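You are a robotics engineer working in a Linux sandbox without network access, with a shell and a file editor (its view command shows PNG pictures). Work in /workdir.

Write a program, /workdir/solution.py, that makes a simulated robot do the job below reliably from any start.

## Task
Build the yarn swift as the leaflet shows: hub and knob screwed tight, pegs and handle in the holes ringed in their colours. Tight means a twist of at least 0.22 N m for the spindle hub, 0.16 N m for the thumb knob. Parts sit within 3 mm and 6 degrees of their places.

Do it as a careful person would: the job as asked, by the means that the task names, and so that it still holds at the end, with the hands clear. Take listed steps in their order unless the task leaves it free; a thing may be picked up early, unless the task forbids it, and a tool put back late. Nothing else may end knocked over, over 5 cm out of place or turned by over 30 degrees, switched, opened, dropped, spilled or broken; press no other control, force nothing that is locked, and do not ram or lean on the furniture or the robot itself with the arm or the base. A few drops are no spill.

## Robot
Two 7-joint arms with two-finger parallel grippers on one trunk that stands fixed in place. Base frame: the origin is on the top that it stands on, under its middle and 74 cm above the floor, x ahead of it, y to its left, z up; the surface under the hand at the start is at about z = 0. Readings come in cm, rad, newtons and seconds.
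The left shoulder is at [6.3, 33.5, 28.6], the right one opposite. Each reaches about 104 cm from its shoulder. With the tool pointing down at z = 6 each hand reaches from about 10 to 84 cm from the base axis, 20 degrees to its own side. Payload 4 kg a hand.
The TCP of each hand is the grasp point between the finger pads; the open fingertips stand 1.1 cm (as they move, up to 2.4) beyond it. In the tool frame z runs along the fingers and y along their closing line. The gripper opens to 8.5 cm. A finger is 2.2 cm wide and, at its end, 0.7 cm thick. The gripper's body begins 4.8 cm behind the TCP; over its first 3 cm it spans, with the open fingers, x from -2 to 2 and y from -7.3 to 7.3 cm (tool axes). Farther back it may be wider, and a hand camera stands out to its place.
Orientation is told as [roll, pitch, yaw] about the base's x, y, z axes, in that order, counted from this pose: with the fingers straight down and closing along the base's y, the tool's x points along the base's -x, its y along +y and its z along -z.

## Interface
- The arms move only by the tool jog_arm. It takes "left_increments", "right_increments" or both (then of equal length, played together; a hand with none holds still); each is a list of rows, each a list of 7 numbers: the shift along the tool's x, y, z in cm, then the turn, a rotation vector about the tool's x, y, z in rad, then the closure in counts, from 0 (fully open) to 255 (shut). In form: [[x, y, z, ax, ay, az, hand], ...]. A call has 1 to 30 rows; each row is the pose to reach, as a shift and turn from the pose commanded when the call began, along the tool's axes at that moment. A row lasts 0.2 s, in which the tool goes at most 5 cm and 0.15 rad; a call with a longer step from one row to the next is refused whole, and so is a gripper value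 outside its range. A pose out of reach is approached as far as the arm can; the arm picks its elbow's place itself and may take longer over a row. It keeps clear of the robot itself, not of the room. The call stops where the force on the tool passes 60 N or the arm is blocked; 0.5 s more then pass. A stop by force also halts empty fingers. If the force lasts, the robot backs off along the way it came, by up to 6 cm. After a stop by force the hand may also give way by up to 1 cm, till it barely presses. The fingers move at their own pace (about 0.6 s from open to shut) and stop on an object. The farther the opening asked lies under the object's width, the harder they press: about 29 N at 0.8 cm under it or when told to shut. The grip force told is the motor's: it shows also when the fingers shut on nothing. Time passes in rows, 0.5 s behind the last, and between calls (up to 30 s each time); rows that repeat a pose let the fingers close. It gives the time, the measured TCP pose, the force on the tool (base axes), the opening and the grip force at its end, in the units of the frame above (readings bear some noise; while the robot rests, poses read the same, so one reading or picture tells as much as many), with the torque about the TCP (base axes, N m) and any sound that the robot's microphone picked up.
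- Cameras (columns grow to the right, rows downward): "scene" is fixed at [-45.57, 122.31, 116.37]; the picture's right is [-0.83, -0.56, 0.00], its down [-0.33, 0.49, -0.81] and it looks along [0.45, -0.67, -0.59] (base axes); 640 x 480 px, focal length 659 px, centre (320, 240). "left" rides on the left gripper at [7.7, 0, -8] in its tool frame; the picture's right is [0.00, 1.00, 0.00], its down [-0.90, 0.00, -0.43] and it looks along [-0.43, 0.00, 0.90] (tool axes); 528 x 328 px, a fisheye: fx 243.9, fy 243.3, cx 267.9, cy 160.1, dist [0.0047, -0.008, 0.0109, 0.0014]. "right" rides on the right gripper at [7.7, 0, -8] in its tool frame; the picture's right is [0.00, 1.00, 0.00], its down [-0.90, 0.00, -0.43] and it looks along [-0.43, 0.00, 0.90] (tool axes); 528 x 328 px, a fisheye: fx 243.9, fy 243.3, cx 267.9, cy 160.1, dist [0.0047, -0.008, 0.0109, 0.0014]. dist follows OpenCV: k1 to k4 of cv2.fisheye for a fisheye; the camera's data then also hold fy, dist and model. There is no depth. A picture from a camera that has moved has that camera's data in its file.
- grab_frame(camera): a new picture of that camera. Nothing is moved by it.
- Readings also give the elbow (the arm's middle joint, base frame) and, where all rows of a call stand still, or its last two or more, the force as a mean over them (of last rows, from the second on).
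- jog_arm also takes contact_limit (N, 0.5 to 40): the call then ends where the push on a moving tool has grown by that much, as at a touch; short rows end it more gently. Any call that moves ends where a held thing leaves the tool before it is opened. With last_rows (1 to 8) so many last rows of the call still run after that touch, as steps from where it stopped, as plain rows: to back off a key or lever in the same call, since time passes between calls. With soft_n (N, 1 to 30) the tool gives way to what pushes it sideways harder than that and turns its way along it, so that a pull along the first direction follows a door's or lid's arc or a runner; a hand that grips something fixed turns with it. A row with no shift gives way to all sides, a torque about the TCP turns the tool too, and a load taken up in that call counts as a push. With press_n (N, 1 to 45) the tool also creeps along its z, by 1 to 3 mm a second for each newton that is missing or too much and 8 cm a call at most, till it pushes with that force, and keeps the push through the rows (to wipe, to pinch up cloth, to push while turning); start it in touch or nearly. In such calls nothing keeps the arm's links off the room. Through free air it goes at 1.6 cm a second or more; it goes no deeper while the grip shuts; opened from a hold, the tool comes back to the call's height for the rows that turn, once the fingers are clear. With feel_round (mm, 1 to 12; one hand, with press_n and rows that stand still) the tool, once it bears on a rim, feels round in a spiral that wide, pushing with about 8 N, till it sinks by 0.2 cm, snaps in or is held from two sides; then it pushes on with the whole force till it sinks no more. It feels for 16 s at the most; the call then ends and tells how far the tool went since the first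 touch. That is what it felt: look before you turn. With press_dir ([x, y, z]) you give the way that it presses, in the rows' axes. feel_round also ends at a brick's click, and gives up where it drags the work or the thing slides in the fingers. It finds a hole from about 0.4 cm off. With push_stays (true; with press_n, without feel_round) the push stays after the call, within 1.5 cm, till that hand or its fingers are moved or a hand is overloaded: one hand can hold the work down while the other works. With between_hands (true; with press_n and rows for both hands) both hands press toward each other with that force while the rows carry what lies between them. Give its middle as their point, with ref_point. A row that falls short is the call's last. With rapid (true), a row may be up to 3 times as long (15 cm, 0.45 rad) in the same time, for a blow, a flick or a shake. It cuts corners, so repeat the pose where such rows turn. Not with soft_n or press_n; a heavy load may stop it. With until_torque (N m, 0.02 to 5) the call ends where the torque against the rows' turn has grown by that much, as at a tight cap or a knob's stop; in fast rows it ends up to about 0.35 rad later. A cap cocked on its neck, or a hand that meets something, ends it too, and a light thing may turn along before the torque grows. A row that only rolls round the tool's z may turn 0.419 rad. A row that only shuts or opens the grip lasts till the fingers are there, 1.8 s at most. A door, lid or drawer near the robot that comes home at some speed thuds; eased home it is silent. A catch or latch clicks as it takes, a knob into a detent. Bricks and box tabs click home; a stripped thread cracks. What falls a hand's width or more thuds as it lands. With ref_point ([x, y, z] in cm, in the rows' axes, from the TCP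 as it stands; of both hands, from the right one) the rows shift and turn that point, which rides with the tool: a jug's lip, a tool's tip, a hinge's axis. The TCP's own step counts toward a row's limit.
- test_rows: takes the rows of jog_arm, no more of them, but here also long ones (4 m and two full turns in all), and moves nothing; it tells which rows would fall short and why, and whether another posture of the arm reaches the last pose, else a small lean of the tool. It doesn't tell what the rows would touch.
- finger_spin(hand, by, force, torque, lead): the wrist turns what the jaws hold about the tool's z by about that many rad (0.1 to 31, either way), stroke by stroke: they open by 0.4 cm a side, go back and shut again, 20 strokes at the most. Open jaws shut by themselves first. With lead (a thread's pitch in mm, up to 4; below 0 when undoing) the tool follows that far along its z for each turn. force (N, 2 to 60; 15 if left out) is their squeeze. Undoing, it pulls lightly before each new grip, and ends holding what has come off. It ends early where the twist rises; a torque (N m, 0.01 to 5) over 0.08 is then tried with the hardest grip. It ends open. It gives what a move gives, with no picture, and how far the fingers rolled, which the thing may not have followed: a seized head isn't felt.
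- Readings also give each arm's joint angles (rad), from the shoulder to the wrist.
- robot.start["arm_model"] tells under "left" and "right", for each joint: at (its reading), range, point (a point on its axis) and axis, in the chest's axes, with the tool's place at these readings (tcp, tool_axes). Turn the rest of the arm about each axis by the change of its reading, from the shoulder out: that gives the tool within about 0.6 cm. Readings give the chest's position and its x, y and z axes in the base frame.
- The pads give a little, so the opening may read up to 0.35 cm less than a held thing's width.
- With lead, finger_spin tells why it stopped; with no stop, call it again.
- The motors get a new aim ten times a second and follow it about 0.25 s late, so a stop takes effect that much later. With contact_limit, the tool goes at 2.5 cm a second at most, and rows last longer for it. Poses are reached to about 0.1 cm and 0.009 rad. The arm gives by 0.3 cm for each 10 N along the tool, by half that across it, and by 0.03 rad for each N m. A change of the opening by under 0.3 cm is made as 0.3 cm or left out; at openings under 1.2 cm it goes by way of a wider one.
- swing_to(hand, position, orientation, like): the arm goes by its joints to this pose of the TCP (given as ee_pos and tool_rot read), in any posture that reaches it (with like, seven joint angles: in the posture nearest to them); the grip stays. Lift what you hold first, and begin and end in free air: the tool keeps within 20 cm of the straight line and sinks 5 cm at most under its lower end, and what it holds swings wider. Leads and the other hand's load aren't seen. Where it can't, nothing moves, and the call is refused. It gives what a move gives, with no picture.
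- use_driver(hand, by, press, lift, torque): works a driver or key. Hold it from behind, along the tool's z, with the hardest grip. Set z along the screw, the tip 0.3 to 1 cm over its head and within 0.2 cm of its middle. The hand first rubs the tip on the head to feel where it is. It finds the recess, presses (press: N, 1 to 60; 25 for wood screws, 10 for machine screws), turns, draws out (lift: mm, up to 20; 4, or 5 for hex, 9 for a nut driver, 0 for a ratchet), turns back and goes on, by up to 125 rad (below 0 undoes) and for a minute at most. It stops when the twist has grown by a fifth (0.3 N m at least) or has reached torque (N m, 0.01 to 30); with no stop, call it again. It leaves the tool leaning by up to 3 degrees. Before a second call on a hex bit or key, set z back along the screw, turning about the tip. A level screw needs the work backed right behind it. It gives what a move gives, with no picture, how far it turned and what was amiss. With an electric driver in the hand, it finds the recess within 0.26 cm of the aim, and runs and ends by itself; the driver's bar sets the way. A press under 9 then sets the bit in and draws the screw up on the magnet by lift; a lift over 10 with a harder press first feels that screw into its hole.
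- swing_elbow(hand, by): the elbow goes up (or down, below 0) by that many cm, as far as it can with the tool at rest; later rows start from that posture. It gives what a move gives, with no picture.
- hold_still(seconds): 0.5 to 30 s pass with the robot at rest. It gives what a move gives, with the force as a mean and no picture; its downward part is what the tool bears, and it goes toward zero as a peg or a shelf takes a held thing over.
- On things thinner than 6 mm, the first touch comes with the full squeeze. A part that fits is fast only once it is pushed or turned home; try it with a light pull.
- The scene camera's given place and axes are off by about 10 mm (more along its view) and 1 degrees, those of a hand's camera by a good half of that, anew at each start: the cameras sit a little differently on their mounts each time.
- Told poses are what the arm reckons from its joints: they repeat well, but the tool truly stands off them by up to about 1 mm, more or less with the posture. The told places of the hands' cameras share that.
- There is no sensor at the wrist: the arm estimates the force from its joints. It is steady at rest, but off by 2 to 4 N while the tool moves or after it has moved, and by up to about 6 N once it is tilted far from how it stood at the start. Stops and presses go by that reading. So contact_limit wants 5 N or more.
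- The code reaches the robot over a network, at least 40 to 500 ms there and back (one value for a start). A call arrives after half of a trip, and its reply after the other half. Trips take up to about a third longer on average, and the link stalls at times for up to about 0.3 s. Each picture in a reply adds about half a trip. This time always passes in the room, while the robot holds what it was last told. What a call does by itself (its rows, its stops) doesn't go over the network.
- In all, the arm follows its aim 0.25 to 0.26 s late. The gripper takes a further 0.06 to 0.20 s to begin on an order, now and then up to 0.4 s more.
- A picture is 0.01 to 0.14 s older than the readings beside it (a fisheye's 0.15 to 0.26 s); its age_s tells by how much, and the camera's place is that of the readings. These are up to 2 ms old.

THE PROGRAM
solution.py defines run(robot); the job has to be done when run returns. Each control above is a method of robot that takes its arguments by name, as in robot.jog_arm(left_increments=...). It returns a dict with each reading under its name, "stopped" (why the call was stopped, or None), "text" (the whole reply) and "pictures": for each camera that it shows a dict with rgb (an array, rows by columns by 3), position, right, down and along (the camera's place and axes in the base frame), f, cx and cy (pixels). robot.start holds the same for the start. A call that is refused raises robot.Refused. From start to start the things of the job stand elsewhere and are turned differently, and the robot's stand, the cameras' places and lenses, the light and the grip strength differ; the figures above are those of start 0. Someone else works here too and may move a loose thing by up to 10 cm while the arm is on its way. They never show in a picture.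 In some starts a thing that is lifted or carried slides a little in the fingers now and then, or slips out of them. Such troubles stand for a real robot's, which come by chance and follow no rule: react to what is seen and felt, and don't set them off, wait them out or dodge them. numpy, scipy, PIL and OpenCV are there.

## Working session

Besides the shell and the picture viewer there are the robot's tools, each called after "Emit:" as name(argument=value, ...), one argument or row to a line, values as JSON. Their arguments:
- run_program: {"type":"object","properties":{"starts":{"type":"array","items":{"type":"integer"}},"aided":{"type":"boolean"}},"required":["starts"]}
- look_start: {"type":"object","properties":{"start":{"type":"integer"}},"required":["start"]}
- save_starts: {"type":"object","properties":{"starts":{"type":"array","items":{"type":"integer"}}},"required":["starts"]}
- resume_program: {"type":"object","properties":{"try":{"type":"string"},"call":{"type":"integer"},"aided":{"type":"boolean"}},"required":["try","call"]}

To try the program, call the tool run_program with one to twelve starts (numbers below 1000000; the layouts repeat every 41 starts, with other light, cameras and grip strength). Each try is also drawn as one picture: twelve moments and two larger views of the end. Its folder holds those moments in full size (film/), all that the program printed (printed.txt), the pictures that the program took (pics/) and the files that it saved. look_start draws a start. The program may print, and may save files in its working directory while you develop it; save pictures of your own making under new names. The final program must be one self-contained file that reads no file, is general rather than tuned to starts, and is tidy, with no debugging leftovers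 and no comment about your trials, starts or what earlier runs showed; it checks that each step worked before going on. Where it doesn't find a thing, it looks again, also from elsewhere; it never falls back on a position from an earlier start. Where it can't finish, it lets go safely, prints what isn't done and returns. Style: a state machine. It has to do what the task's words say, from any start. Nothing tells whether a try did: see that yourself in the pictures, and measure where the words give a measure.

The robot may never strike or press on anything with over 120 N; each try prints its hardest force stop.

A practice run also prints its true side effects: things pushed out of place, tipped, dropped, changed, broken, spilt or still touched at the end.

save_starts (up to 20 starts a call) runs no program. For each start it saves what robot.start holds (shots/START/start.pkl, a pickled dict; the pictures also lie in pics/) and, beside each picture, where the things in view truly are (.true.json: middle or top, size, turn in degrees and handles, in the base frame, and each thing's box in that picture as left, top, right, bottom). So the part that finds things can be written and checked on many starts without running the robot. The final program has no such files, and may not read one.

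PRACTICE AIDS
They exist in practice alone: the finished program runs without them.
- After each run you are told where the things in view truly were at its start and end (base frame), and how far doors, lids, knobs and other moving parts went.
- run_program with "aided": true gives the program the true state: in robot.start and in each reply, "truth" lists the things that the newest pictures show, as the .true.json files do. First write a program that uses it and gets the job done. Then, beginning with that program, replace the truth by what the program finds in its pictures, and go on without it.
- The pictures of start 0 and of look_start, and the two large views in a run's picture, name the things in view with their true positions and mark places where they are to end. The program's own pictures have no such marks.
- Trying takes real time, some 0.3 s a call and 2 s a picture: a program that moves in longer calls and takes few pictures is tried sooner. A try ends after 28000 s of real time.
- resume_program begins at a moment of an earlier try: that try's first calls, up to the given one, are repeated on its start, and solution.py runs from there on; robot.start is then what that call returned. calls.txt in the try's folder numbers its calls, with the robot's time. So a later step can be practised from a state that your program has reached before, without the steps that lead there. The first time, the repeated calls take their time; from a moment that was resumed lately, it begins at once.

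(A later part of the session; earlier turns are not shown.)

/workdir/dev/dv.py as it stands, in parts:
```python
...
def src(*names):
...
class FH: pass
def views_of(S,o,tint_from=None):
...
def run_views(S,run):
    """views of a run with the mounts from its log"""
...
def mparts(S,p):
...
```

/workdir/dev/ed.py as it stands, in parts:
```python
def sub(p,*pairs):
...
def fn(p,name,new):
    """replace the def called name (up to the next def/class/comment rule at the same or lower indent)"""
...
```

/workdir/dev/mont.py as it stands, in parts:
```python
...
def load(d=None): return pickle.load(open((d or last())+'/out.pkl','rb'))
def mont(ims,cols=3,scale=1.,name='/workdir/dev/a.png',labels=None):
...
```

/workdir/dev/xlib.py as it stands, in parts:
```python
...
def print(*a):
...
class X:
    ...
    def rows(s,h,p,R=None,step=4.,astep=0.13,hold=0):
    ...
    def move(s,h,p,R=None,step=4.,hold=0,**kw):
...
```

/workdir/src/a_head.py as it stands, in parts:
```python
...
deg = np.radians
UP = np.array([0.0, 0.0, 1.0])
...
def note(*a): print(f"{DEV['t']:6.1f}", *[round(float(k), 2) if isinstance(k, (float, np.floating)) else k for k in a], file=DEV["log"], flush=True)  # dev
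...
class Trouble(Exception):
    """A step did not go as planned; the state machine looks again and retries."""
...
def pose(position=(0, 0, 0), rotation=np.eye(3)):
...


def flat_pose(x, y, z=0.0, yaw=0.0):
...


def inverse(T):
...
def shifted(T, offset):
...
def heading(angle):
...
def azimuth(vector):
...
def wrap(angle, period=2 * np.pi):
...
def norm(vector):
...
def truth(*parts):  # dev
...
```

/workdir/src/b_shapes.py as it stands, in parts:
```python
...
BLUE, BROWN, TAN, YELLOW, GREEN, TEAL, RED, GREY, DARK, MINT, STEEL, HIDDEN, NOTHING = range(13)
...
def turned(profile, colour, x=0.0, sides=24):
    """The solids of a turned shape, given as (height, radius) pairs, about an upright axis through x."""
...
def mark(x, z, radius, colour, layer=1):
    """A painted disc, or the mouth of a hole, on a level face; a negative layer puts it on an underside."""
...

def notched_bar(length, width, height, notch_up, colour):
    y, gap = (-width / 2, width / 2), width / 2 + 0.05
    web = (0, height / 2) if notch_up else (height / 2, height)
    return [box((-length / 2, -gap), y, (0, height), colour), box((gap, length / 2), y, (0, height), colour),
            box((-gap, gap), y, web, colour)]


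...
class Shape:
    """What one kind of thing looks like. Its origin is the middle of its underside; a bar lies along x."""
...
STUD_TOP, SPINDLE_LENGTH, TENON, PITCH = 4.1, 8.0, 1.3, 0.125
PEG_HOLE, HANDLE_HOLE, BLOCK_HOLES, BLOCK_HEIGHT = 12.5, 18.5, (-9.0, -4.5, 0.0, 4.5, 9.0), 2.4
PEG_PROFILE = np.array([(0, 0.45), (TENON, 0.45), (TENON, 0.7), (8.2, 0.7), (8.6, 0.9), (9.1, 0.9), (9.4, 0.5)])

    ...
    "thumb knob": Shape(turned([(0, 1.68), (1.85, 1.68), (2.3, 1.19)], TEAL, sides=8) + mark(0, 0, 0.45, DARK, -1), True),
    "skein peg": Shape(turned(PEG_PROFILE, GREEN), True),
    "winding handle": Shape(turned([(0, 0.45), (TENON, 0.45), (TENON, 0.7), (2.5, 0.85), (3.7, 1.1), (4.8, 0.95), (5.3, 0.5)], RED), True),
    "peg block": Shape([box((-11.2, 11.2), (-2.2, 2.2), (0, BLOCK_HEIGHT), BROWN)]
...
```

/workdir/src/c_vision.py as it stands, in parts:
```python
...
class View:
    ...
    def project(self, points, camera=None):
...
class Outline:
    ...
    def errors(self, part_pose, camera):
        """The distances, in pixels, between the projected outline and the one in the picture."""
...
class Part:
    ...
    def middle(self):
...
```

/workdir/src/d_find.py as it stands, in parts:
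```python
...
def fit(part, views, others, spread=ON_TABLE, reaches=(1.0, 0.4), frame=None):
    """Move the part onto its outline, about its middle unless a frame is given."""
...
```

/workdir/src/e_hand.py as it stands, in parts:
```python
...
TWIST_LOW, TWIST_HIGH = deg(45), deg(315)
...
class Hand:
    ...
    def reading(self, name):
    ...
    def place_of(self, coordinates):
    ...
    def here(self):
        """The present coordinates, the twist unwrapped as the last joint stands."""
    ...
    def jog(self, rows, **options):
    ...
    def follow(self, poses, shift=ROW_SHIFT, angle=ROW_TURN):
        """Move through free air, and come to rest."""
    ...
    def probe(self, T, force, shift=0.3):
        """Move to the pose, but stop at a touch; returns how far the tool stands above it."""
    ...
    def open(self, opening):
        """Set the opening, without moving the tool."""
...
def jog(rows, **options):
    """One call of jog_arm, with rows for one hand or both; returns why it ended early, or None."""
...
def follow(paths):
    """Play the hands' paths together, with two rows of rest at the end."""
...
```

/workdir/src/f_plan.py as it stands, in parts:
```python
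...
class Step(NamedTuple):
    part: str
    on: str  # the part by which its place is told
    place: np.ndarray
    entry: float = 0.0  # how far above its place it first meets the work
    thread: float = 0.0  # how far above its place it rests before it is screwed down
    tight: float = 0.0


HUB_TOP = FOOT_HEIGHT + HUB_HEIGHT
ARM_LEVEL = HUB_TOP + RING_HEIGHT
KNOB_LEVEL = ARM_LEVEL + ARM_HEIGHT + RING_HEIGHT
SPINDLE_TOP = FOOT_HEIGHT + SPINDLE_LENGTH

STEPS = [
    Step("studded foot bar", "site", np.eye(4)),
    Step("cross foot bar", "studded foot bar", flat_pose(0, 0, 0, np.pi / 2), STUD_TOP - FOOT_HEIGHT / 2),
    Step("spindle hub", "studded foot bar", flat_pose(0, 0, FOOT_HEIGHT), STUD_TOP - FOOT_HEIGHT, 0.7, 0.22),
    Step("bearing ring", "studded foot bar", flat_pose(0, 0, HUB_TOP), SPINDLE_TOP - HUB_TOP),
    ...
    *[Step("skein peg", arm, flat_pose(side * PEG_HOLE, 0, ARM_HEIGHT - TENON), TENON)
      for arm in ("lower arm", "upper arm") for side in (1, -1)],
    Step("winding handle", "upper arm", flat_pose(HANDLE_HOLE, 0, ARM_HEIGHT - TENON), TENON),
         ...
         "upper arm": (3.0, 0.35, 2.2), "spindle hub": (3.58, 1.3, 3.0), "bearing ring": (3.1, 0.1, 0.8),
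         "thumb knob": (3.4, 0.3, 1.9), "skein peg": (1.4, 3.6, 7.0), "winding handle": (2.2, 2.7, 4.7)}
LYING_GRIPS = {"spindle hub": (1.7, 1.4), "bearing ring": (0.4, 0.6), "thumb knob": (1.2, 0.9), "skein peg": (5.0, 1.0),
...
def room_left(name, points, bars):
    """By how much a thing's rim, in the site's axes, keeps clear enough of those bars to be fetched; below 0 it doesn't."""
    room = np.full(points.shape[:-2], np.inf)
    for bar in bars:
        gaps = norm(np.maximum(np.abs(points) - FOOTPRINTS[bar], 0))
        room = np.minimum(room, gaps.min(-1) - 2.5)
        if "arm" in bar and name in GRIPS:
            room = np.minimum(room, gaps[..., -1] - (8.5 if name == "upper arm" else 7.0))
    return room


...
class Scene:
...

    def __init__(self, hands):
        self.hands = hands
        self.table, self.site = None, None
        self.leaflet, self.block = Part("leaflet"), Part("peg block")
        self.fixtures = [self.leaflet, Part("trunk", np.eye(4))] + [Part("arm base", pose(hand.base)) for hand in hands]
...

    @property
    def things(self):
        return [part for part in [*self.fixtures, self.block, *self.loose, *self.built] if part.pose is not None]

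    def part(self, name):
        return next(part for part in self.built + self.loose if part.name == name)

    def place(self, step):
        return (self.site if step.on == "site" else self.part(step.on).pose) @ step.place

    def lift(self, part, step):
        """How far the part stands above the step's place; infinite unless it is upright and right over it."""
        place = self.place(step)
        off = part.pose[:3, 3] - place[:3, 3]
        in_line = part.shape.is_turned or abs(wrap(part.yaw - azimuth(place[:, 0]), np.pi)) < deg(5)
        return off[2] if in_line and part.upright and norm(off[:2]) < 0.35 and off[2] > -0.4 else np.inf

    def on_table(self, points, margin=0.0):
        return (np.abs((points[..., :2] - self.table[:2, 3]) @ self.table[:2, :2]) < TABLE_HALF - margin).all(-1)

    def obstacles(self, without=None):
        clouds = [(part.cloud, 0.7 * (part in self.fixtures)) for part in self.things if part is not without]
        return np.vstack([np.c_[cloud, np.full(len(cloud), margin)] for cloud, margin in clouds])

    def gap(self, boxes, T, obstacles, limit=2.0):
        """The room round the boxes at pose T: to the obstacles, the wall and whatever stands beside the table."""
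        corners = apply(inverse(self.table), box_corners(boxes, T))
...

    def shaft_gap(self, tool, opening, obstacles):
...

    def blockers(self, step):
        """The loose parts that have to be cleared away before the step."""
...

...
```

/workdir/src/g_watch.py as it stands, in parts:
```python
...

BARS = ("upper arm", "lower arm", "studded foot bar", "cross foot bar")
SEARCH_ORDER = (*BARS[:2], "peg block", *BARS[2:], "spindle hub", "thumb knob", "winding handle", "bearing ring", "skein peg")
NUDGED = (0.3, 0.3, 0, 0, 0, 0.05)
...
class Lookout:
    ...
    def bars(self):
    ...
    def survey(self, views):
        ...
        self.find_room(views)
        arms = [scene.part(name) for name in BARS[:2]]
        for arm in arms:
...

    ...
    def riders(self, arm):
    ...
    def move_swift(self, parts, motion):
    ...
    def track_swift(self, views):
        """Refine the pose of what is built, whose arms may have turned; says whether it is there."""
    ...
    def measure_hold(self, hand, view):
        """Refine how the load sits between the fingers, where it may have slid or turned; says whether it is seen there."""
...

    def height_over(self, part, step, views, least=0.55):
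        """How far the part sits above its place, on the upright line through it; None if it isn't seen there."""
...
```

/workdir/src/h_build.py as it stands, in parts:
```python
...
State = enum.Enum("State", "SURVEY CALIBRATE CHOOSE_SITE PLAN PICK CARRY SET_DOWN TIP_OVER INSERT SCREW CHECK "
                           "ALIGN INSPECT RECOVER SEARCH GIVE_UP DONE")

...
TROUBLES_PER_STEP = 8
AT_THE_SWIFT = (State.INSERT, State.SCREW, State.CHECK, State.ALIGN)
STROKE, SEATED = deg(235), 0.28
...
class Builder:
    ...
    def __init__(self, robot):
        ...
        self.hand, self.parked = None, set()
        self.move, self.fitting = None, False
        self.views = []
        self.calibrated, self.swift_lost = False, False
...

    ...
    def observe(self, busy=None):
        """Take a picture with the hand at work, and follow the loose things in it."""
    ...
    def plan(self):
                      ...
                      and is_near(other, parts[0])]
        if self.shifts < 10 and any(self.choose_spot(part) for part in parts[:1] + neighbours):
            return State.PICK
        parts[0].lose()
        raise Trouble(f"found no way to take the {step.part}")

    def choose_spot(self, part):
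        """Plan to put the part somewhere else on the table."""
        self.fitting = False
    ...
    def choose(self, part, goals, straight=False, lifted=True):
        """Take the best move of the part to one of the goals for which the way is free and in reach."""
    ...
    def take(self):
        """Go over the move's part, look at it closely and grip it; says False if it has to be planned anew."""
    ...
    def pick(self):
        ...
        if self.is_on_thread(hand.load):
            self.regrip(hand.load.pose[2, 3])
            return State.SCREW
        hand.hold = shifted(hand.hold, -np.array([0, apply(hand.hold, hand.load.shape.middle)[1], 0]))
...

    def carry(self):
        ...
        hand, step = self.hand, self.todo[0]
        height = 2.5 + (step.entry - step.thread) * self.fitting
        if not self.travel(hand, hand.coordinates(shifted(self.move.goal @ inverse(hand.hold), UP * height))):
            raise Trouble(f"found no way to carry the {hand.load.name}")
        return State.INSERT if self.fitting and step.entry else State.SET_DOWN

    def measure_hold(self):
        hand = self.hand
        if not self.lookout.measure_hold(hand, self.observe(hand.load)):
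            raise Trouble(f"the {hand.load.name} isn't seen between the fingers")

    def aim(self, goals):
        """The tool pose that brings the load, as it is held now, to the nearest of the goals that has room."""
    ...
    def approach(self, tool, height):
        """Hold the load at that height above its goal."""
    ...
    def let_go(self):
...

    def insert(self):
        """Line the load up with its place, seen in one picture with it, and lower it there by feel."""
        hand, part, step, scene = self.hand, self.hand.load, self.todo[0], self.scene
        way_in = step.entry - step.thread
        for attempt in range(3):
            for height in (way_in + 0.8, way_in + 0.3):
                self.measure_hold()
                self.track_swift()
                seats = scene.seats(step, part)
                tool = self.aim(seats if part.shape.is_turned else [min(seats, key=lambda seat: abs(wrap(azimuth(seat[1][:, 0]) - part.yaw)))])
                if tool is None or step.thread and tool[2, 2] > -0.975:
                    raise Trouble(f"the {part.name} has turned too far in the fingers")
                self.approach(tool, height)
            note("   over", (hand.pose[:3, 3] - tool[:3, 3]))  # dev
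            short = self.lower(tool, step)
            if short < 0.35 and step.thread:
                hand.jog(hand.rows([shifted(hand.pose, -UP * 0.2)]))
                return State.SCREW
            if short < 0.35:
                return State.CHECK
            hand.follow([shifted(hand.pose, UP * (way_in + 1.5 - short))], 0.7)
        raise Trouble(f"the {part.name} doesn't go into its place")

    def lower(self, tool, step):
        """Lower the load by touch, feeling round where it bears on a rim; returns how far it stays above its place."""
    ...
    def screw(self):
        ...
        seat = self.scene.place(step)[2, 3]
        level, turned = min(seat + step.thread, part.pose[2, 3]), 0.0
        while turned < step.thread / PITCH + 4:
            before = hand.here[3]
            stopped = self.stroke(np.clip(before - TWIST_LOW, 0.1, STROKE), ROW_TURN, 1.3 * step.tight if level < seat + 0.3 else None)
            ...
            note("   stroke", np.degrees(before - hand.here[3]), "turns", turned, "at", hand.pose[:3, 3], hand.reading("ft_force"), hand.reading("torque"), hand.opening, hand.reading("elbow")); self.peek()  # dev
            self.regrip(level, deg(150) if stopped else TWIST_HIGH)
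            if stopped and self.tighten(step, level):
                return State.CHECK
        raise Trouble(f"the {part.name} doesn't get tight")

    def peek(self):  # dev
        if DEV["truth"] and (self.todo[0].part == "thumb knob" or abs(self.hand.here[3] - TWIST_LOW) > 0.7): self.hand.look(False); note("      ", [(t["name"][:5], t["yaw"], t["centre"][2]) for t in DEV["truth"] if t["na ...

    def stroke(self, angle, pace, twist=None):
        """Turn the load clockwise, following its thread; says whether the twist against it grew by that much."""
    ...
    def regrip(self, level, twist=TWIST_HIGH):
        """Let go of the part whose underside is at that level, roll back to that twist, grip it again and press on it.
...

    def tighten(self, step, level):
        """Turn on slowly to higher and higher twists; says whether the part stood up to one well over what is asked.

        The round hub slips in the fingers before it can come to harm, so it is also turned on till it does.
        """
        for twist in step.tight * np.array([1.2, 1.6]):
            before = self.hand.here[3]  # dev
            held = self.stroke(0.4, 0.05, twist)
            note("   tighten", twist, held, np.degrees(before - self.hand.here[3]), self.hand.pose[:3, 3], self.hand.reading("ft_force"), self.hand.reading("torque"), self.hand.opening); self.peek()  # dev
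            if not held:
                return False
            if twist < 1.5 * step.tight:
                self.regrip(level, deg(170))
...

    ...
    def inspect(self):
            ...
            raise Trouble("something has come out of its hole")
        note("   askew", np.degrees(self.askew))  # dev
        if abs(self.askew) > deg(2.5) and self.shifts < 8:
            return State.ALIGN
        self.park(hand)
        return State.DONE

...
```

```bash
cd /workdir/dev; python3 - <<'E'
from ed import *
sub('b_shapes.py','[(0, 0.45), (TENON, 0.45), (TENON, 0.7), (8.2, 0.7), (8.6, 0.9), (9.1, 0.9), (9.4, 0.5)]','[(0, 0.36), (0.3, 0.45), (TENON, 0.45), (TENON, 0.66), (8.35, 0.66), (8.55, 0.88), (9.0, 0.88), (9.4, 0.51)]',
'Shape(turned(PEG_PROFILE, GREEN), True)','Shape(turned(PEG_PROFILE, GREEN) + glare(PEG_PROFILE), True)',
'def notched_bar(','''def glare(profile):
    """The flat top of a lacquered part, which mirrors the room and so may show any colour."""
    return mark(0, *profile[-1], HIDDEN)


def notched_bar(''')
E
cat > t15.py <<'E'
from dv import *
import os
for d in sorted(glob.glob('/workdir/runs/*')):
    if not os.path.exists(d+'/out.pkl'): continue
    try: o=load(d)
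    except Exception as e: continue
    r=[]
    for k,p in enumerate(o):
        if not isinstance(p,dict) or 'position' not in p: continue
        for t in p.get('truth') or []:
            if 'handle' in t['name'] and np.linalg.norm(np.array(t['centre'])-p['position'])<19 and p['hand']!='scene': r.append((k,round(p.get('t',0),1),round(float(np.linalg.norm(np.array(t['centre'])-p['position'])),1),t['tilt']))
    if r: print(d[14:],r[:12])
E
python3 t15.py
```

```text
014_start0 [(9, 0, 16.2, 0), (10, 0, 12.2, 0), (11, 0, 12.3, 0), (12, 0, 12.3, 1), (13, 0, 12.3, 1), (14, 0, 12.4, 1)]
018_start3 [(10, 49.4, 14.8, 0)]
019_start28 [(10, 50.4, 16.4, 0)]
019_start3 [(10, 49.3, 14.7, 0)]
021_start28 [(10, 52.5, 16.2, 0)]
021_start3 [(10, 51.1, 15.0, 0), (29, 349.0, 16.9, 0), (30, 355.5, 16.5, 0), (31, 362.0, 16.3, 0), (32, 368.6, 16.1, 0), (33, 375.1, 16.1, 0), (34, 381.6, 16.1, 0)]
026_start28 [(10, 52.2, 16.4, 0)]
026_start3 [(10, 51.0, 14.8, 0)]
027_start3 [(4, 437.8, 18.1, 0), (13, 501.1, 18.7, 0)]
028_start3 [(4, 432.9, 18.0, 0), (9, 488.0, 17.2, 0), (10, 489.9, 15.7, 0)]
```

```bash
cd /workdir/dev; cat > t16.py <<'E'
from dv import *
S=src('abcdefg'); V=[]
for run,ts in (('026_start28',[52.2]),('026_start3',[51.0]),('028_start3',[432.9,488.0,489.9])):
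    o,H,at=run_views(S,run)
    for t in ts: V+=at(t)
o=load('/workdir/runs/014_start0'); W,H=views_of(S,[p for p in o if p['hand']!='scene'])
_,H0,_=run_views(S,'026_start0')
ps=[p for p in o if p['hand']!='scene']
for v,p in zip(W,ps):
    v.p=p; v.hand.correction=H0[v.hand.side].correction
    if any(p is o[k] for k in (9,10,11)): V.append(v)
def prof(x):
    rs,h1,r1,h2,r2,h3,r3,h4,r4,rtop=x
    return [(0,0.36),(0.3,0.45),(1.3,0.45),(1.3,rs),(h1,r1),(h2,r2),(h3,r3),(h4,r4),(5.3,rtop)]
ims=[]
def ev(x,verbose=False):
    S['SHAPES']['winding handle']=S['Shape'](S['turned'](prof(x),S['RED'])+S['mark'](0,5.3,x[-1],S['HIDDEN']),True,3.0)
    tot=0
    for v in V:
        t=[t for t in v.p['truth'] if 'handle' in t['name']][0]
        c=np.r_[t['centre'][:2],np.mean(t['foot_top_z'])]
        p=S['Part']('winding handle',S['pose'](c-(0,0,2.65)))
        g=[([p],S['pose'](p.middle),(0.15,0.15,0.02,0.002,0.002,0))]
        outs=S['adjust'](lambda r:[S['Outline'](v,p,[],r)],g,(0.4,0.2,))
        e=outs[0].errors(p.pose,v.camera); s=np.mean(np.log1p(e**2))+0.03*np.sum(((p.middle-c)/0.1)**2)
        tot+=s
        if verbose:
            print(round(s,2),np.sqrt(np.mean(e**2)).round(2),p.middle-c,e.mean().round(2),len(e)); O=outs[0]; k=5
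            im=np.clip(cv2.resize(v.rgb,None,fx=k,fy=k,interpolation=cv2.INTER_CUBIC)*1.3,0,255).astype(np.uint8); px=v.project(p.middle).astype(int); x0,y0=np.clip(px[0]-40,0,448),np.clip(px[1]-45,0,238)
            for q,col in((O.found,(255,255,0)),(v.project(S['apply'](p.pose,O.points)),(0,255,255))):
                for a in ((q+.5)*k).astype(int): cv2.circle(im,tuple(map(int,a)),1,col,-1)
            ims.append(im[y0*k:(y0+90)*k,x0*k:(x0+80)*k])
    return tot
x=np.array([0.7,2.5,0.85,3.5,1.07,4.0,1.07,4.8,0.95,0.5]); st=np.array([.06,.3,.06,.2,.04,.2,.04,.15,.06,.08]); f=ev(x); t0=time.time(); print(f)
for it in range(8):
    for k in range(len(x)):
        for sg in (1,-1):
            y=x.copy(); y[k]+=sg*st[k]
            if np.diff([p[0] for p in prof(y)][3:]).min()<0.05: continue
            g=ev(y)
            if g<f: x,f=y,g; break
    st*=0.85
print(x,f); ev(x,True); mont(ims,4,0.9)
E
timeout 500 python3 t16.py
```

```text
nan
[0.7  2.5  0.85 3.5  1.07 4.   1.07 4.8  0.95 0.5 ] nan
nan nan [0. 0. 0.] nan 0
0.47 0.91 [-0.04 -0.03  0.  ] -0.6 74
0.43 0.81 [-0.03 -0.1  -0.  ] -0.31 63
nan nan [0. 0. 0.] nan 0
nan nan [0. 0. 0.] nan 0
0.59 1.03 [ 0.13  0.08 -0.  ] -0.51 80
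0.91 1.49 [ 0.15  0.09 -0.  ] -0.43 116
0.53 0.89 [ 0.14  0.08 -0.  ] -0.44 55
numpy/_core/fromnumeric.py:3860: RuntimeWarning: Mean of empty slice.
  return _methods._mean(a, axis=axis, dtype=dtype,
numpy/_core/_methods.py:144: RuntimeWarning: invalid value encountered in scalar divide
  ret = ret.dtype.type(ret / rcount)
/workdir/dev/t16.py:28: RuntimeWarning: Mean of empty slice.
  print(round(s,2),np.sqrt(np.mean(e**2)).round(2),p.middle-c,e.mean().round(2),len(e)); O=outs[0]; k=5
```

View /workdir/dev/a.png

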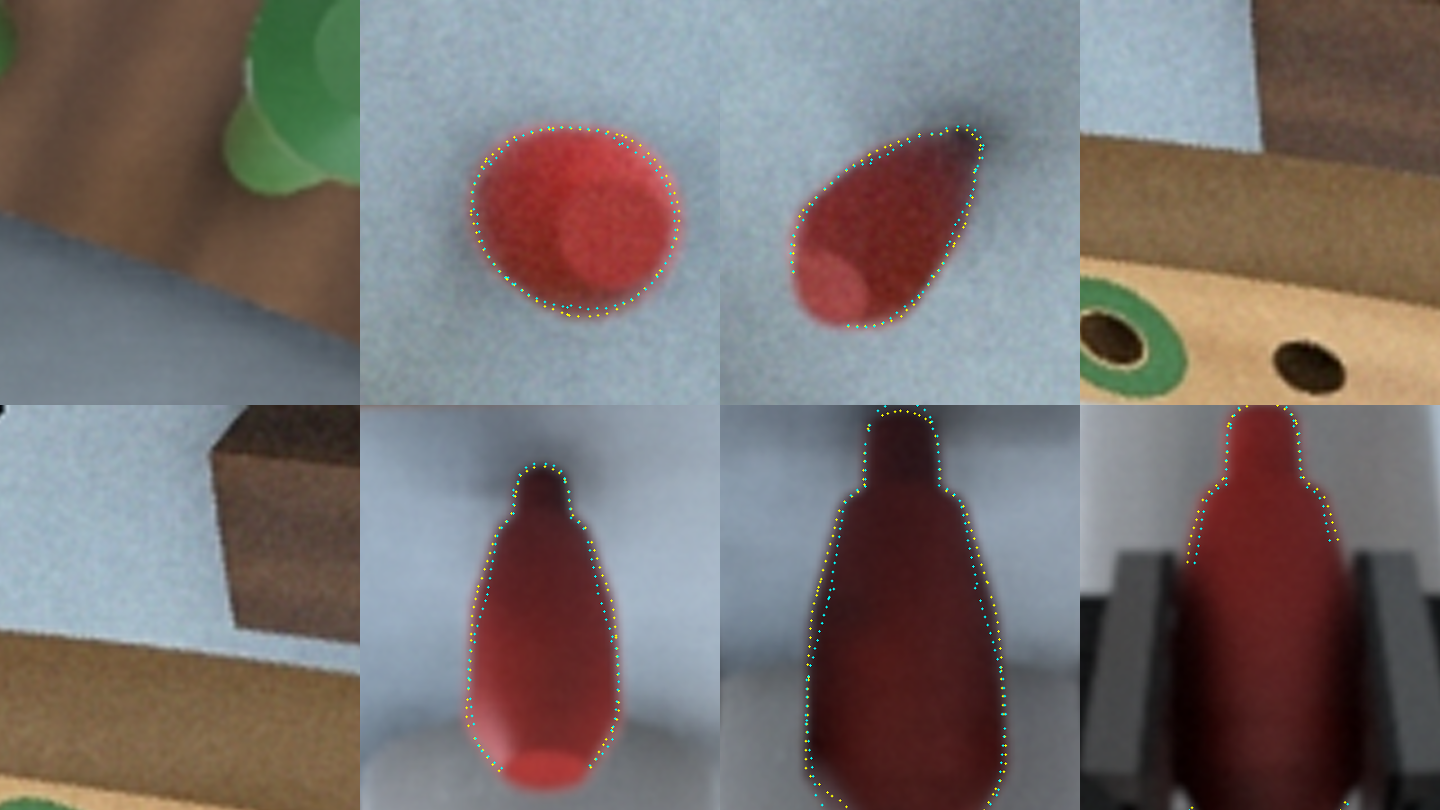

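```bash
cd /workdir/dev; sed -i "s/for run,ts in (('026_start28',\[52.2\]),('026_start3',\[51.0\]),('028_start3',\[432.9,488.0,489.9\]))/for run,ts in (('026_start3',[51.0]),('028_start3',[432.9]))/; s/for k in (9,10,11)/for k in (9,10,11,12)/" t16.py; sed -i 's/rs,h1,r1,h2,r2,h3,r3,h4,r4,rtop=x/rs,h1,r1,h2,r2,h3,r3,h4,r4,r0,rt,rtop=x/; s/\[(0,0.36),(0.3,0.45),(1.3,0.45)/[(0,r0),(0.3,rt),(1.3,rt)/; s/4.8,0.95,0.5\]); st=np.array(\[.06,.3,.06,.2,.04,.2,.04,.15,.06,.08\])/4.8,0.95,0.36,0.45,0.55]); st=np.array([.06,.3,.06,.2,.04,.2,.04,.15,.06,.04,.02,.06])/' t16.py; timeout 500 python3 t16.py
```

```text
3.691501365455924
[0.79 1.95 0.91 2.71 1.05 4.36 1.09 4.52 1.02 0.38 0.47 0.58] 0.8810279254822351
0.12 0.38 [ 0.01  0.   -0.  ] 0.04 83
0.09 0.26 [-0.1  -0.01 -0.  ] 0.1 66
0.1 0.3 [ 0.01  0.08 -0.  ] 0.04 86
0.19 0.67 [-0.03  0.09  0.  ] 0.12 116
0.13 0.35 [ 0.06  0.08 -0.  ] 0.07 53
0.24 0.61 [-0.01 -0.03 -0.  ] -0.08 57
```

```bash
cd /workdir/runs; for d in 026_* 027_* 028_* 021_*; do echo $d $(tail -1 $d/log.txt) $(stat -c %y $d/solution.py | cut -c12-19) $(stat -c %y $d/log.txt | cut -c12-19) $(stat -c %y $d/film.png| cut -c12-19) $(stat -c %y $(ls $d/state_* 2>/dev/null| head -1) 2>/dev/null | cut -c12-19) $(grep -c grab $d/calls.txt) $(wc -l < $d/calls.txt); done
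```

```text
026_start0 1188.8 END real 1572.06 23:06:21 23:32:35 00:00:00 23:08:11 133 570
026_start12 1463.1 END real 1922.19 23:06:23 23:38:26 00:00:00 23:08:14 164 684
026_start28 325.9 END real 492.77 23:06:23 23:14:37 00:00:00 23:08:03 36 157
026_start3 897.3 END real 1308.66 23:06:21 23:28:11 00:00:00 23:07:53 124 549
027_start3 683.0 END real 493.49 23:48:40 00:05:37 00:00:00 23:57:24 75 387
028_start3 911.3 END real 912.01 00:13:56 00:29:10 00:00:00 00:13:58 95 511
021_start0 2174.8 GIVE_UP spindle hub 13:35:29 14:14:59 00:00:00 266 1048
021_start12 2172.6 GIVE_UP spindle hub 13:35:30 14:14:44 00:00:00 249 1003
021_start28 2923.8 TROUBLE GIVE_UP found no way to park the right hand 13:35:31 14:46:48 00:00:00 427 2391
021_start3 1751.5 GIVE_UP spindle hub 13:35:29 14:09:48 00:00:00 262 1038
```

```bash
cd /workdir/dev; python3 - <<'E'
from ed import *
sub('b_shapes.py','''Shape(turned([(0, 0.45), (TENON, 0.45), (TENON, 0.7), (2.5, 0.85), (3.7, 1.1), (4.8, 0.95), (5.3, 0.5)], RED), True)''','''Shape(turned(HANDLE_PROFILE, RED) + glare(HANDLE_PROFILE), True)''',
'''(9.4, 0.51)])
''','''(9.4, 0.51)])
HANDLE_PROFILE = np.array([(0, 0.38), (0.3, 0.47), (TENON, 0.47), (TENON, 0.8), (2.75, 1.05), (4.35, 1.09), (5.3, 0.58)])
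''')
sub('f_plan.py','"skein peg": (1.4, 3.6, 7.0)','"skein peg": (1.35, 3.6, 7.0)')
sub('f_plan.py','''    def blockers(self, step):''','''    @property
    def arms(self):
        return [part for part in self.built if part.name in ARMS]

    @property
    def askew(self):
        """How far the arms are turned from their places over the foot bars."""
        return wrap(self.arms[0].yaw - self.built[0].yaw, np.pi)

    def about_spindle(self, angle):
        return self.site @ flat_pose(0, 0, 0, angle) @ inverse(self.site)

    def can_turn_arms(self, angle):
        obstacles = self.obstacles(*self.built)
        return all(self.gap(self.arms[0].shape.boxes, self.about_spindle(a + quarter) @ self.arms[0].pose, obstacles) > 0.5
                   for a in np.linspace(0, angle, 12) for quarter in (0, np.pi / 2))

    def freeing_turn(self, part):
        """A turn of the arms that leaves the part midway between two of them; None if there is none, or no use in it."""
        away = (part.middle - self.site[:3, 3])[:2]
        if not self.arms or norm(away) > 30:
            return None
        angle = wrap(azimuth(away) - self.arms[0].yaw - np.pi / 4, np.pi / 2)
        return next((a for a in (angle, angle - np.sign(angle) * np.pi / 2) if abs(angle) > deg(8) and self.can_turn_arms(a)), None)

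    def blockers(self, step):''',
'''    def obstacles(self, without=None):
        clouds = [(part.cloud, 0.7 * (part in self.fixtures)) for part in self.things if part is not without]''','''    def obstacles(self, *without):
        clouds = [(part.cloud, 0.7 * (part in self.fixtures)) for part in self.things if part not in without]''',
'''HUB_TOP = FOOT''','''ARMS = ("upper arm", "lower arm")
HUB_TOP = FOOT''',
'''for arm in ("lower arm", "upper arm") for side''','''for arm in ARMS[::-1] for side''',
'''if "arm" in bar and name''','''if bar in ARMS and name''')
sub('g_watch.py','''BARS = ("upper arm", "lower arm", "studded foot bar", "cross foot bar")
SEARCH_ORDER = (*BARS[:2], "peg block",''','''BARS = (*ARMS, "studded foot bar", "cross foot bar")
SEARCH_ORDER = (*ARMS, "peg block",''','for name in BARS[:2]]','for name in ARMS]',
'''    def height_over(''','''    def sag(self, step, view):
        """How far the step's hole lies below its level: a tenon that bears on the rim pushes its arm down."""
        scene, arm = self.scene, self.scene.part(step.on)
        before = arm.pose
        fit(arm, [view], scene.things, (0.1, 0.1, 0.05, 0.01, 0.1, 0.03), (1.0, 0.4, 0.15))
        sunk, arm.pose = scene.place(step)[2, 3], before
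        return scene.place(step)[2, 3] - sunk

    def height_over(''')
sub('h_build.py','"ALIGN INSPECT','"TURN_ARMS INSPECT','State.CHECK, State.ALIGN)','State.CHECK, State.TURN_ARMS)',
'''        self.move, self.fitting = None, False
''','''        self.move, self.fitting, self.wanted_askew = None, False, 0.0
''',
'''        if self.shifts < 10 and any(self.choose_spot(part) for part in parts[:1] + neighbours):
            return State.PICK
''','''        if self.shifts < 10 and any(self.choose_spot(part) for part in parts[:1] + neighbours):
            return State.PICK
        angle = scene.freeing_turn(parts[0])
        if self.shifts < 10 and angle is not None:
            self.wanted_askew = scene.askew + angle
            return State.TURN_ARMS
''',
'''height = 2.5 + (step.entry - step.thread) * self.fitting''','''height = 2.5 + (step.entry - step.thread + 2 * (step.entry == TENON)) * self.fitting''',
'''        note("   askew", np.degrees(self.askew))  # dev
        if abs(self.askew) > deg(2.5) and self.shifts < 8:
            return State.ALIGN
''','''        note("   askew", np.degrees(scene.askew))  # dev
        if abs(scene.askew) > deg(2.5) and self.shifts < 8:
            self.wanted_askew = 0.0
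            return State.TURN_ARMS
''',
'''    @property
    def askew(self):
        return wrap(self.scene.part("lower arm").yaw - self.scene.built[0].yaw, np.pi)

''','')
fn('h_build.py','align','''
    def turn_arms(self):
        """Turn the arms about the spindle: back over the foot bars, or out of the way of a part that has fallen."""
        def angle():
            return np.clip(wrap(self.wanted_askew - scene.askew, np.pi), -0.8, 0.8)

        scene, lookout = self.scene, self.lookout
        self.shifts += 1
        if not any(self.choose(arm, [(0.0, scene.about_spindle(angle()) @ arm.pose)], lifted=False) for arm in scene.arms):
            raise Trouble("found no way to turn the arms")
        if self.take():
            hand, whole = self.hand, angle()
            hand.load = None
            hand.follow([scene.about_spindle(whole * k / 12) @ hand.pose for k in range(1, 13)])
            lookout.move_swift(lookout.riders("lower arm") + lookout.riders("upper arm"), scene.about_spindle(whole))
            self.let_go()
        return State.PLAN
''')
fn('h_build.py','insert','''
    def insert(self):
        """Line the load up with its place, seen in one picture with it, and lower it there.

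        What a picture tells least well is the distance, so further attempts aim a little nearer to the camera and farther.
        """
        hand, part, step, scene = self.hand, self.hand.load, self.todo[0], self.scene
        way_in = step.entry - step.thread
        for nudge in (0, 0.2, -0.2, 0.4, -0.4):
            for height in (way_in + 0.8, way_in + 0.3):
                self.measure_hold()
                self.track_swift()
                seats = scene.seats(step, part)
                tool = self.aim(seats if part.shape.is_turned else [min(seats, key=lambda seat: abs(wrap(azimuth(seat[1][:, 0]) - part.yaw)))])
                if tool is None or step.thread and tool[2, 2] > -0.975:
                    raise Trouble(f"the {part.name} has turned too far in the fingers")
                tool = shifted(tool, nudge * heading(azimuth(tool[:3, 0])))
                self.approach(tool, height)
            note("   over", (hand.pose[:3, 3] - tool[:3, 3]))  # dev
            if self.plug(tool, step) if step.entry == TENON else self.lower(tool):
                return State.SCREW if step.thread else State.CHECK
            hand.follow([pose(np.r_[hand.pose[:2, 3], tool[2, 3] + way_in + 1.5], tool[:3, :3])], 0.7)
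        raise Trouble(f"the {part.name} doesn't go into its place")
''')
fn('h_build.py','lower','''
    def lower(self, tool):
        """Lower the load by touch, feeling round where it bears on a rim; says whether it gets down to its place."""
        hand = self.hand
        short = hand.probe(shifted(tool, -UP * 0.7), 5.5, 0.25) - 0.7
        note("   lowered", short, hand.reading("ft_force"))  # dev
        for _ in range(2):
            if short > 0.25:
                hand.jog(hand.rows([hand.pose] * 5), press_n=7, feel_round=3, press_dir=list(-hand.pose[2, :3]))
                short = hand.pose[2, 3] - tool[2, 3]
                note("   felt", short, hand.pose[:2, 3] - tool[:2, 3])  # dev
        return short < 0.35

    def plug(self, tool, step):
        """Lower a tenon most of the way into its hole; says whether it goes in. The arms give too easily to tell by touch alone."""
        short = self.hand.probe(shifted(tool, UP * 0.35), 5.5, 0.2)
        sag = self.lookout.sag(step, self.observe(self.hand.load))
        note("   plugged", short, "sag", sag, self.hand.reading("ft_force"), truth(self.hand.load))  # dev
        return short + sag < 0.45
''')
sub('h_build.py','''        level, turned = min(seat + step.thread, part.pose[2, 3]), 0.0
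''','''        level, turned = min(seat + step.thread, part.pose[2, 3]), 0.0
        hand.jog(hand.rows([shifted(hand.pose, -UP * 0.2)]))
''','''            self.regrip(level, deg(150) if stopped else TWIST_HIGH)
            if stopped and self.tighten(step, level):
                return State.CHECK
''','''            if stopped and self.tighten(step, level):
                return State.CHECK
            self.regrip(level)
''','''            self.regrip(hand.load.pose[2, 3])
            return State.SCREW''','''            self.regrip(hand.load.pose[2, 3] + 0.2)
            return State.SCREW''')
fn('h_build.py','tighten','''
    def tighten(self, step, level):
        """Turn on slowly as hard as the pads hold; says whether the part stands up to more than its twist, before and after."""
        for twist in (1.15 * step.tight, None, None, 1.15 * step.tight):
            self.regrip(level, deg(150))
            before = self.hand.here[3]  # dev
            held = self.stroke(0.4, 0.05, twist)
            note("   tighten", twist, held, np.degrees(before - self.hand.here[3]), self.hand.pose[:3, 3], self.hand.reading("ft_force"), self.hand.reading("torque"), self.hand.opening); self.peek()  # dev
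            if twist and not held:
                return False
        return True
''')
sub('h_build.py','''(self.todo[0].part == "thumb knob" or abs(self.hand.here[3] - TWIST_LOW) > 0.7)''','''abs(self.hand.here[3] - TWIST_LOW) > 0.7''')
E
cat > t17.py <<'E'
from dv import *
S=src('abcdefg'); S['DEV']['log']=sys.stdout; o,H,at=run_views(S,'028_start3')
rng=np.random.default_rng(0)
for t,nm in ((760.0,'skein'),(796.5,'skein'),(843.7,'skein'),(872.2,'skein'),(525.0,'knob')):
  v=at(t)[0]; S['DEV']['truth']=v.p['truth']
  for k in range(5):
    P=mparts(S,v.p); me=min([p for p in P if nm in p.name],key=lambda p:np.linalg.norm(p.middle-v.tool[:3,3]))
    h=FH(); h.load=me; h.pose=v.tool; h.opening=v.p['st'][v.p['hand']+'_width']
    d=[[0]*6,[0,0,0.3,0,0,0],[0.3,0,0,0,0,0],[0,0,0,0,0.1,0],[-0.3,0,-0.6,0,-0.15,0]][k]; pad=v.tool@S['pose']((0,0,1.4))
    me.pose=pad@S['motion'](d)@S['inverse'](pad)@me.pose
    sc=FH(); sc.things=P; S['Lookout'](sc).measure_hold(h,v); print('        tip',d,me.pose[:3,3])
E
python3 t17.py | cut -c1-160 | paste - - | sed 's/  */ /g'
```

```text
 0.0 hold 1.85 1.85 slid [-0.03 0.01 -0.02] -0.21 [skein [-0.03 -0.04 0.03] tilt 0.2/0]	 tip [0, 0, 0, 0, 0, 0] [ 29.86 -15.04 11.23]
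 0.0 hold 1.85 1.85 slid [-0.07 0.01 -0.05] -0.61 [skein [-0.13 -0.09 -0.23] tilt 0.6/0]	 tip [0, 0, 0.3, 0, 0, 0] [ 29.73 -15.12 10.97]
 0.0 hold 1.79 1.79 slid [-0.17 0.01 -0.07] -1.33 [skein [0.1 0.04 0.03] tilt 1.3/0]	 tip [0.3, 0, 0, 0, 0, 0] [ 29.91 -15.01 11.23]
 0.0 hold 1.47 1.73 slid [ 0.04 0.01 -0.16] -6.23 [skein [0.06 0.01 0.14] tilt 0.4/0]	 tip [0, 0, 0, 0, 0.1, 0] [ 29.93 -15. 11.34]
 0.0 hold 0.96 1.75 slid [0.55 0.01 0.49] 5.38 [skein [0.15 0.07 0.02] tilt 3.2/0]	 tip [-0.3, 0, -0.6, 0, -0.15, 0] [ 29.83 -15.06 11.22]
 0.0 hold 1.69 1.69 slid [-0.01 -0.04 -0.01] -0.17 [skein [-0.09 0.01 0.01] tilt 0.1/0]	 tip [0, 0, 0, 0, 0, 0] [25.81 9.6 11.21]
 0.0 hold 1.67 1.67 slid [-0.08 -0.04 -0.05] -0.73 [skein [-0.13 -0.05 -0.25] tilt 0.6/0]	 tip [0, 0, 0.3, 0, 0, 0] [25.75 9.51 10.95]
 0.0 hold 1.65 1.65 slid [-0.12 -0.04 -0.05] -0.89 [skein [0.01 0.17 0.05] tilt 0.8/0]	 tip [0.3, 0, 0, 0, 0, 0] [25.88 9.72 11.25]
 0.0 hold 1.49 1.59 slid [-0.02 -0.04 -0.06] -5.51 [skein [-0.1 -0. 0.06] tilt 0.3/0]	 tip [0, 0, 0, 0, 0.1, 0] [25.81 9.62 11.26]
 0.0 hold 0.47 1.67 slid [ 0.26 -0.04 0.71] 8.58 [skein [-0.15 -0.09 -0.16] tilt 0.1/0]	 tip [-0.3, 0, -0.6, 0, -0.15, 0] [25.75 9.52 11.04]
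 0.0 hold 1.56 1.56 slid [-0.01 -0.01 -0. ] -0.05 [skein [-0.12 -0.02 -0.01] tilt 0.1/0]	 tip [0, 0, 0, 0, 0, 0] [25.69 9.57 11.19]
 0.0 hold 1.6 1.6 slid [-0.07 -0.02 -0.04] -0.67 [skein [-0.14 -0.09 -0.27] tilt 0.7/0]	 tip [0, 0, 0.3, 0, 0, 0] [25.65 9.46 10.93]
 0.0 hold 1.54 1.54 slid [-0.11 -0.01 -0.05] -0.91 [skein [-0.06 0.17 0.04] tilt 0.9/0]	 tip [0.3, 0, 0, 0, 0, 0] [25.72 9.7 11.24]
 0.0 hold 1.71 1.71 slid [-0.15 -0.01 -0.07] -1.18 [skein [-0.15 -0.16 0.06] tilt 4.6/0]	 tip [0, 0, 0, 0, 0.1, 0] [25.75 9.8 11.27]
 0.0 hold 0.23 1.63 slid [ 0.58 -0.02 0.2 ] 8.16 [skein [-0.07 0.18 0.34] tilt 0.4/0]	 tip [-0.3, 0, -0.6, 0, -0.15, 0] [25.72 9.74 11.54]
 0.0 hold 1.65 1.65 slid [-0.01 -0.02 -0.01] -0.1 [skein [-0.06 -0.05 -0.02] tilt 0.5/0]	 tip [0, 0, 0, 0, 0, 0] [40.1 -0.54 11.28]
 0.0 hold 1.64 1.64 slid [-0.07 -0.02 -0.04] -0.68 [skein [-0.1 -0.1 -0.29] tilt 0.8/0]	 tip [0, 0, 0.3, 0, 0, 0] [40.04 -0.63 11.01]
 0.0 hold 1.6 1.6 slid [-0.13 -0.01 -0.06] -1.02 [skein [0.03 0.11 0.02] tilt 1.1/0]	 tip [0.3, 0, 0, 0, 0, 0] [40.16 -0.44 11.33]
 0.0 hold 1.43 1.62 slid [-0.06 -0.02 -0.1 ] -4.24 [skein [-0.09 -0.09 0.07] tilt 1.6/0]	 tip [0, 0, 0, 0, 0.1, 0] [40.14 -0.47 11.37]
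 0.0 hold 0.4 1.59 slid [ 0.71 -0.01 0.13] 6.36 [skein [0.12 0.26 0.41] tilt 2.3/0]	 tip [-0.3, 0, -0.6, 0, -0.15, 0] [40.2 -0.38 11.71]
 0.0 hold 1.76 1.76 slid [ 0.03 -0.07 0.03] -0.06 [thumb [-0.07 -0.14 -0.06] tilt 0.2/0]	 tip [0, 0, 0, 0, 0, 0] [27.63 -3.24 13.19]
 0.0 hold 1.76 1.76 slid [-0.02 -0.07 -0.21] -0.19 [thumb [-0.05 -0.19 -0.12] tilt 0.2/0]	 tip [0, 0, 0.3, 0, 0, 0] [27.64 -3.29 13.13]
 0.0 hold 1.81 1.81 slid [-0.21 -0.07 -0.03] -0.24 [thumb [-0.08 -0.09 -0. ] tilt 0.2/0]	 tip [0.3, 0, 0, 0, 0, 0] [27.62 -3.19 13.25]
 0.0 hold 1.79 1.79 slid [ 0.01 -0.06 0.01] 0.01 [thumb [-0.05 -0.15 -0.05] tilt 5.9/0]	 tip [0, 0, 0, 0, 0.1, 0] [27.62 -3.14 13.21]
 0.0 hold 0.85 1.69 slid [ 0.42 -0.07 0.55] 11.74 [thumb [-0.06 -0.15 -0.05] tilt 3.3/0]	 tip [-0.3, 0, -0.6, 0, -0.15, 0] [27.62 -3.18 13.2 ]
```

```bash
cd /workdir/dev; python3 - <<'E'
from ed import *
sub('h_build.py','self.regrip(hand.load.pose[2, 3] + 0.2)','self.regrip(hand.load.pose[2, 3])',
'''        height = 2.5 + (step.entry - step.thread + 2 * (step.entry == TENON)) * self.fitting
''','''        height = step.hover if self.fitting else 2.5
''',
'''    def measure_hold(self):
        hand = self.hand
        if not self.lookout.measure_hold(hand, self.observe(hand.load)):
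''','''    def measure_hold(self, view):
        hand = self.hand
        if not self.lookout.measure_hold(hand, view):
''','''self.move.goal
        self.measure_hold()
''','''self.move.goal
        self.measure_hold(self.observe(part))
''','''        way_in = step.entry - step.thread
        for nudge in (0, 0.2, -0.2, 0.4, -0.4):
            for height in (way_in + 0.8, way_in + 0.3):
                self.measure_hold()
''','''        for nudge in (0, 0.2, -0.2, 0.4, -0.4):
            for is_first, gap in ((True, 0.8), (False, 0.3)):
                view = self.observe(part)
                if is_first or not step.has_tenon:
                    self.measure_hold(view)
''','self.approach(tool, height)','self.approach(tool, step.entry - step.thread + gap)',
'if step.entry == TENON else','if step.has_tenon else','tool[2, 3] + way_in + 1.5]','tool[2, 3] + step.hover]')
sub('f_plan.py','''    tight: float = 0.0

''','''    tight: float = 0.0

    @property
    def has_tenon(self):
        return self.part in ("skein peg", "winding handle")

    @property
    def hover(self):
        """From how far above its place it is lined up: a tenon has to be seen clear of the painted ring of its colour."""
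        return self.entry - self.thread + (4.5 if self.has_tenon else 2.5)

''')
E
cat > t18.py <<'E'
"""planning-only test of fallen parts: t18.py state part n seed"""
from dv import *
import copy,io
S=src('abcdefghz'); g=S; norm=S['norm']; LOG=io.StringIO(); S['DEV']['log']=LOG
class R:
    Refused=KeyError; t0=0
    def test_rows(s,**k): return {'text':'every row is in reach'}
def loadb(name):
    L=S['Loader'](open(name,'rb')); L.robot=R(); b=L.load(); b.put_off=set(); S['DEV']['scene']=b.scene; return b
def tele(h,c):
    T=h.place_of(c); h.readings[h.side+'_ee_pos']=T[:3,3]; h.readings[h.side+'_tool_rot']=S['Rotation'].from_matrix(T[:3,:3]@S['TOOL_DOWN']).as_euler('xyz')
    j=list(h.readings[h.side+'_joint angles']); j[6]=(np.pi-c[3])*h.sign; h.readings[h.side+'_joint angles']=j
def use(b,h): b.hand=h
S['Builder'].use=use
rng=np.random.default_rng(int(sys.argv[4])); name=sys.argv[2]; res=[]; only=[int(k) for k in sys.argv[5:]]
for trial in range(int(sys.argv[3])):
    b=loadb(rng.choice(glob.glob('/workdir/runs/'+sys.argv[1]))); sc=b.scene
    if not b.todo or b.todo[0].part!=name: continue
    for h in b.hands: tele(h,np.array([h.sign*1.0,32,36,3.1,0,0]))
    cand=[p for p in sc.loose if p.name==name]; part=cand[0]; home=part.middle
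    for p in cand[1:]: sc.loose.remove(p); sc.fixtures.append(p) if 0 else None
    part.hole=None; part.last_seen=home
    st=S['stances'](part.shape)[1:]+S['stances'](part.shape)[:1]*(name in('bearing ring','thumb knob') or not part.shape.is_turned)
    if name=='bearing ring': st=st[1:]
    while 1:
        c=(home+(sc.site[:3,3]-home)*rng.uniform(0,1)**1.5)[:2]+rng.normal(0,5,2); yaw=rng.uniform(0,6.3)
        part.pose=S['resting'](part.shape,S['turn']([0,0,yaw])@st[rng.integers(len(st))][:3,:3],*c)
        ob=sc.obstacles(part); ob[:,3]=0
        if S['box_gap'](part.shape.boxes,part.pose,ob,1)>0.15 and sc.on_table(part.middle,2): break
    if only and trial not in only: continue
    start=part.pose; seq=[]; t0=time.time(); gap=S['box_gap'](part.shape.boxes,part.pose,ob,9)
    for k in range(8):
        try: s=S['_plan'](b).name
        except S['Trouble'] as e: seq.append('FAIL '+str(e)); break
        if s=='PICK':
            m=b.move
            if b.fitting: seq.append('fit'); break
            seq.append(m.part.name[:5]+':%.1f'%m.goal[2,2]); m.part.pose=m.goal
            if S['is_tipped'](m.part,m.goal):
                lv=S['turn']([0,0,-m.part.yaw])@m.goal[:3,:3]; roll=S['rotvec'](lv)[0]; r0=S['rotvec'](S['turn']([0,0,-m.part.yaw])@start[:3,:3])[0]
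                roll=np.sign(roll)*np.floor(abs(roll)/(np.pi/2))*np.pi/2
                m.part.pose=S['resting'](part.shape,S['turn']([0,0,m.part.yaw])@S['turn']([roll,0,0]),*m.part.middle[:2])
        elif s=='TURN_ARMS':
            a=np.clip(S['wrap'](b.wanted_askew-sc.askew,np.pi),-.8,.8); b.shifts+=1
            ok=any(b.choose(arm,[(0.0,sc.about_spindle(a)@arm.pose)],lifted=False) for arm in sc.arms); seq.append('turn%.0f%s'%(np.degrees(a),'' if ok else 'FAIL'))
            if not ok: break
            b.lookout.move_swift(b.lookout.riders('lower arm')+b.lookout.riders('upper arm'),sc.about_spindle(a))
        else: seq.append(s); break
    res.append(seq[-1]=='fit')
    print(trial,np.round(start[:3,3],1),'axis',start[:3,2].round(1),'gap %.1f site %.0f'%(gap,norm((start-sc.site)[:2,3])),seq,'%.0fs'%(time.time()-t0),flush=True)
    if only: print(LOG.getvalue())
print(sum(res),len(res))
E
timeout 280 python3 t18.py '028_start3/state_007[47]*' "skein peg" 30 0
```

```text
0 [ 31.9 -16.6   0.9] axis [1.  0.2 0. ] gap 0.6 site 14 ['fit'] 0s
1 [ 47.2 -26.5   0.9] axis [-0.8  0.6  0. ] gap 4.2 site 31 ['skein:-0.0', 'fit'] 1s
2 [ 45.1 -16.7   0.9] axis [ 0.5 -0.9  0. ] gap 1.9 site 22 ['fit'] 0s
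3 [ 37.3 -20.5   0.9] axis [ 0.3 -1.   0. ] gap 1.1 site 20 ['skein:0.0', 'fit'] 1s
4 [ 32.6 -41.1   0.9] axis [0.8 0.5 0. ] gap 0.2 site 39 ['skein:0.0', 'skein:0.0', 'skein:0.0', 'skein:0.0', 'skein:0.0', 'skein:0.0', 'skein:0.0', 'skein:0.0'] 5sTraceback (most recent call last):
  File "/workdir/dev/t18.py", line 33, in <module>
    try: s=S['_plan'](b).name
           ~~~~~~~~~~^^^
  File "/workdir/src/h_build.py", line 240, in plan
    if self.shifts < 10 and any(self.choose_spot(part) for part in parts[:1] + neighbours):
                            ~~~^^^^^^^^^^^^^^^^^^^^^^^^^^^^^^^^^^^^^^^^^^^^^^^^^^^^^^^^^^^
  File "/workdir/src/h_build.py", line 240, in <genexpr>
    if self.shifts < 10 and any(self.choose_spot(part) for part in parts[:1] + neighbours):
                                ~~~~~~~~~~~~~~~~^^^^^^
  File "/workdir/src/h_build.py", line 253, in choose_spot
    ways = [False] * can_stand + [True] * (part.shape.is_turned and not part.upright)
           ~~~~~~~~^~~~~~~~~~~
TypeError: can't multiply sequence by non-int of type 'numpy.bool'
```

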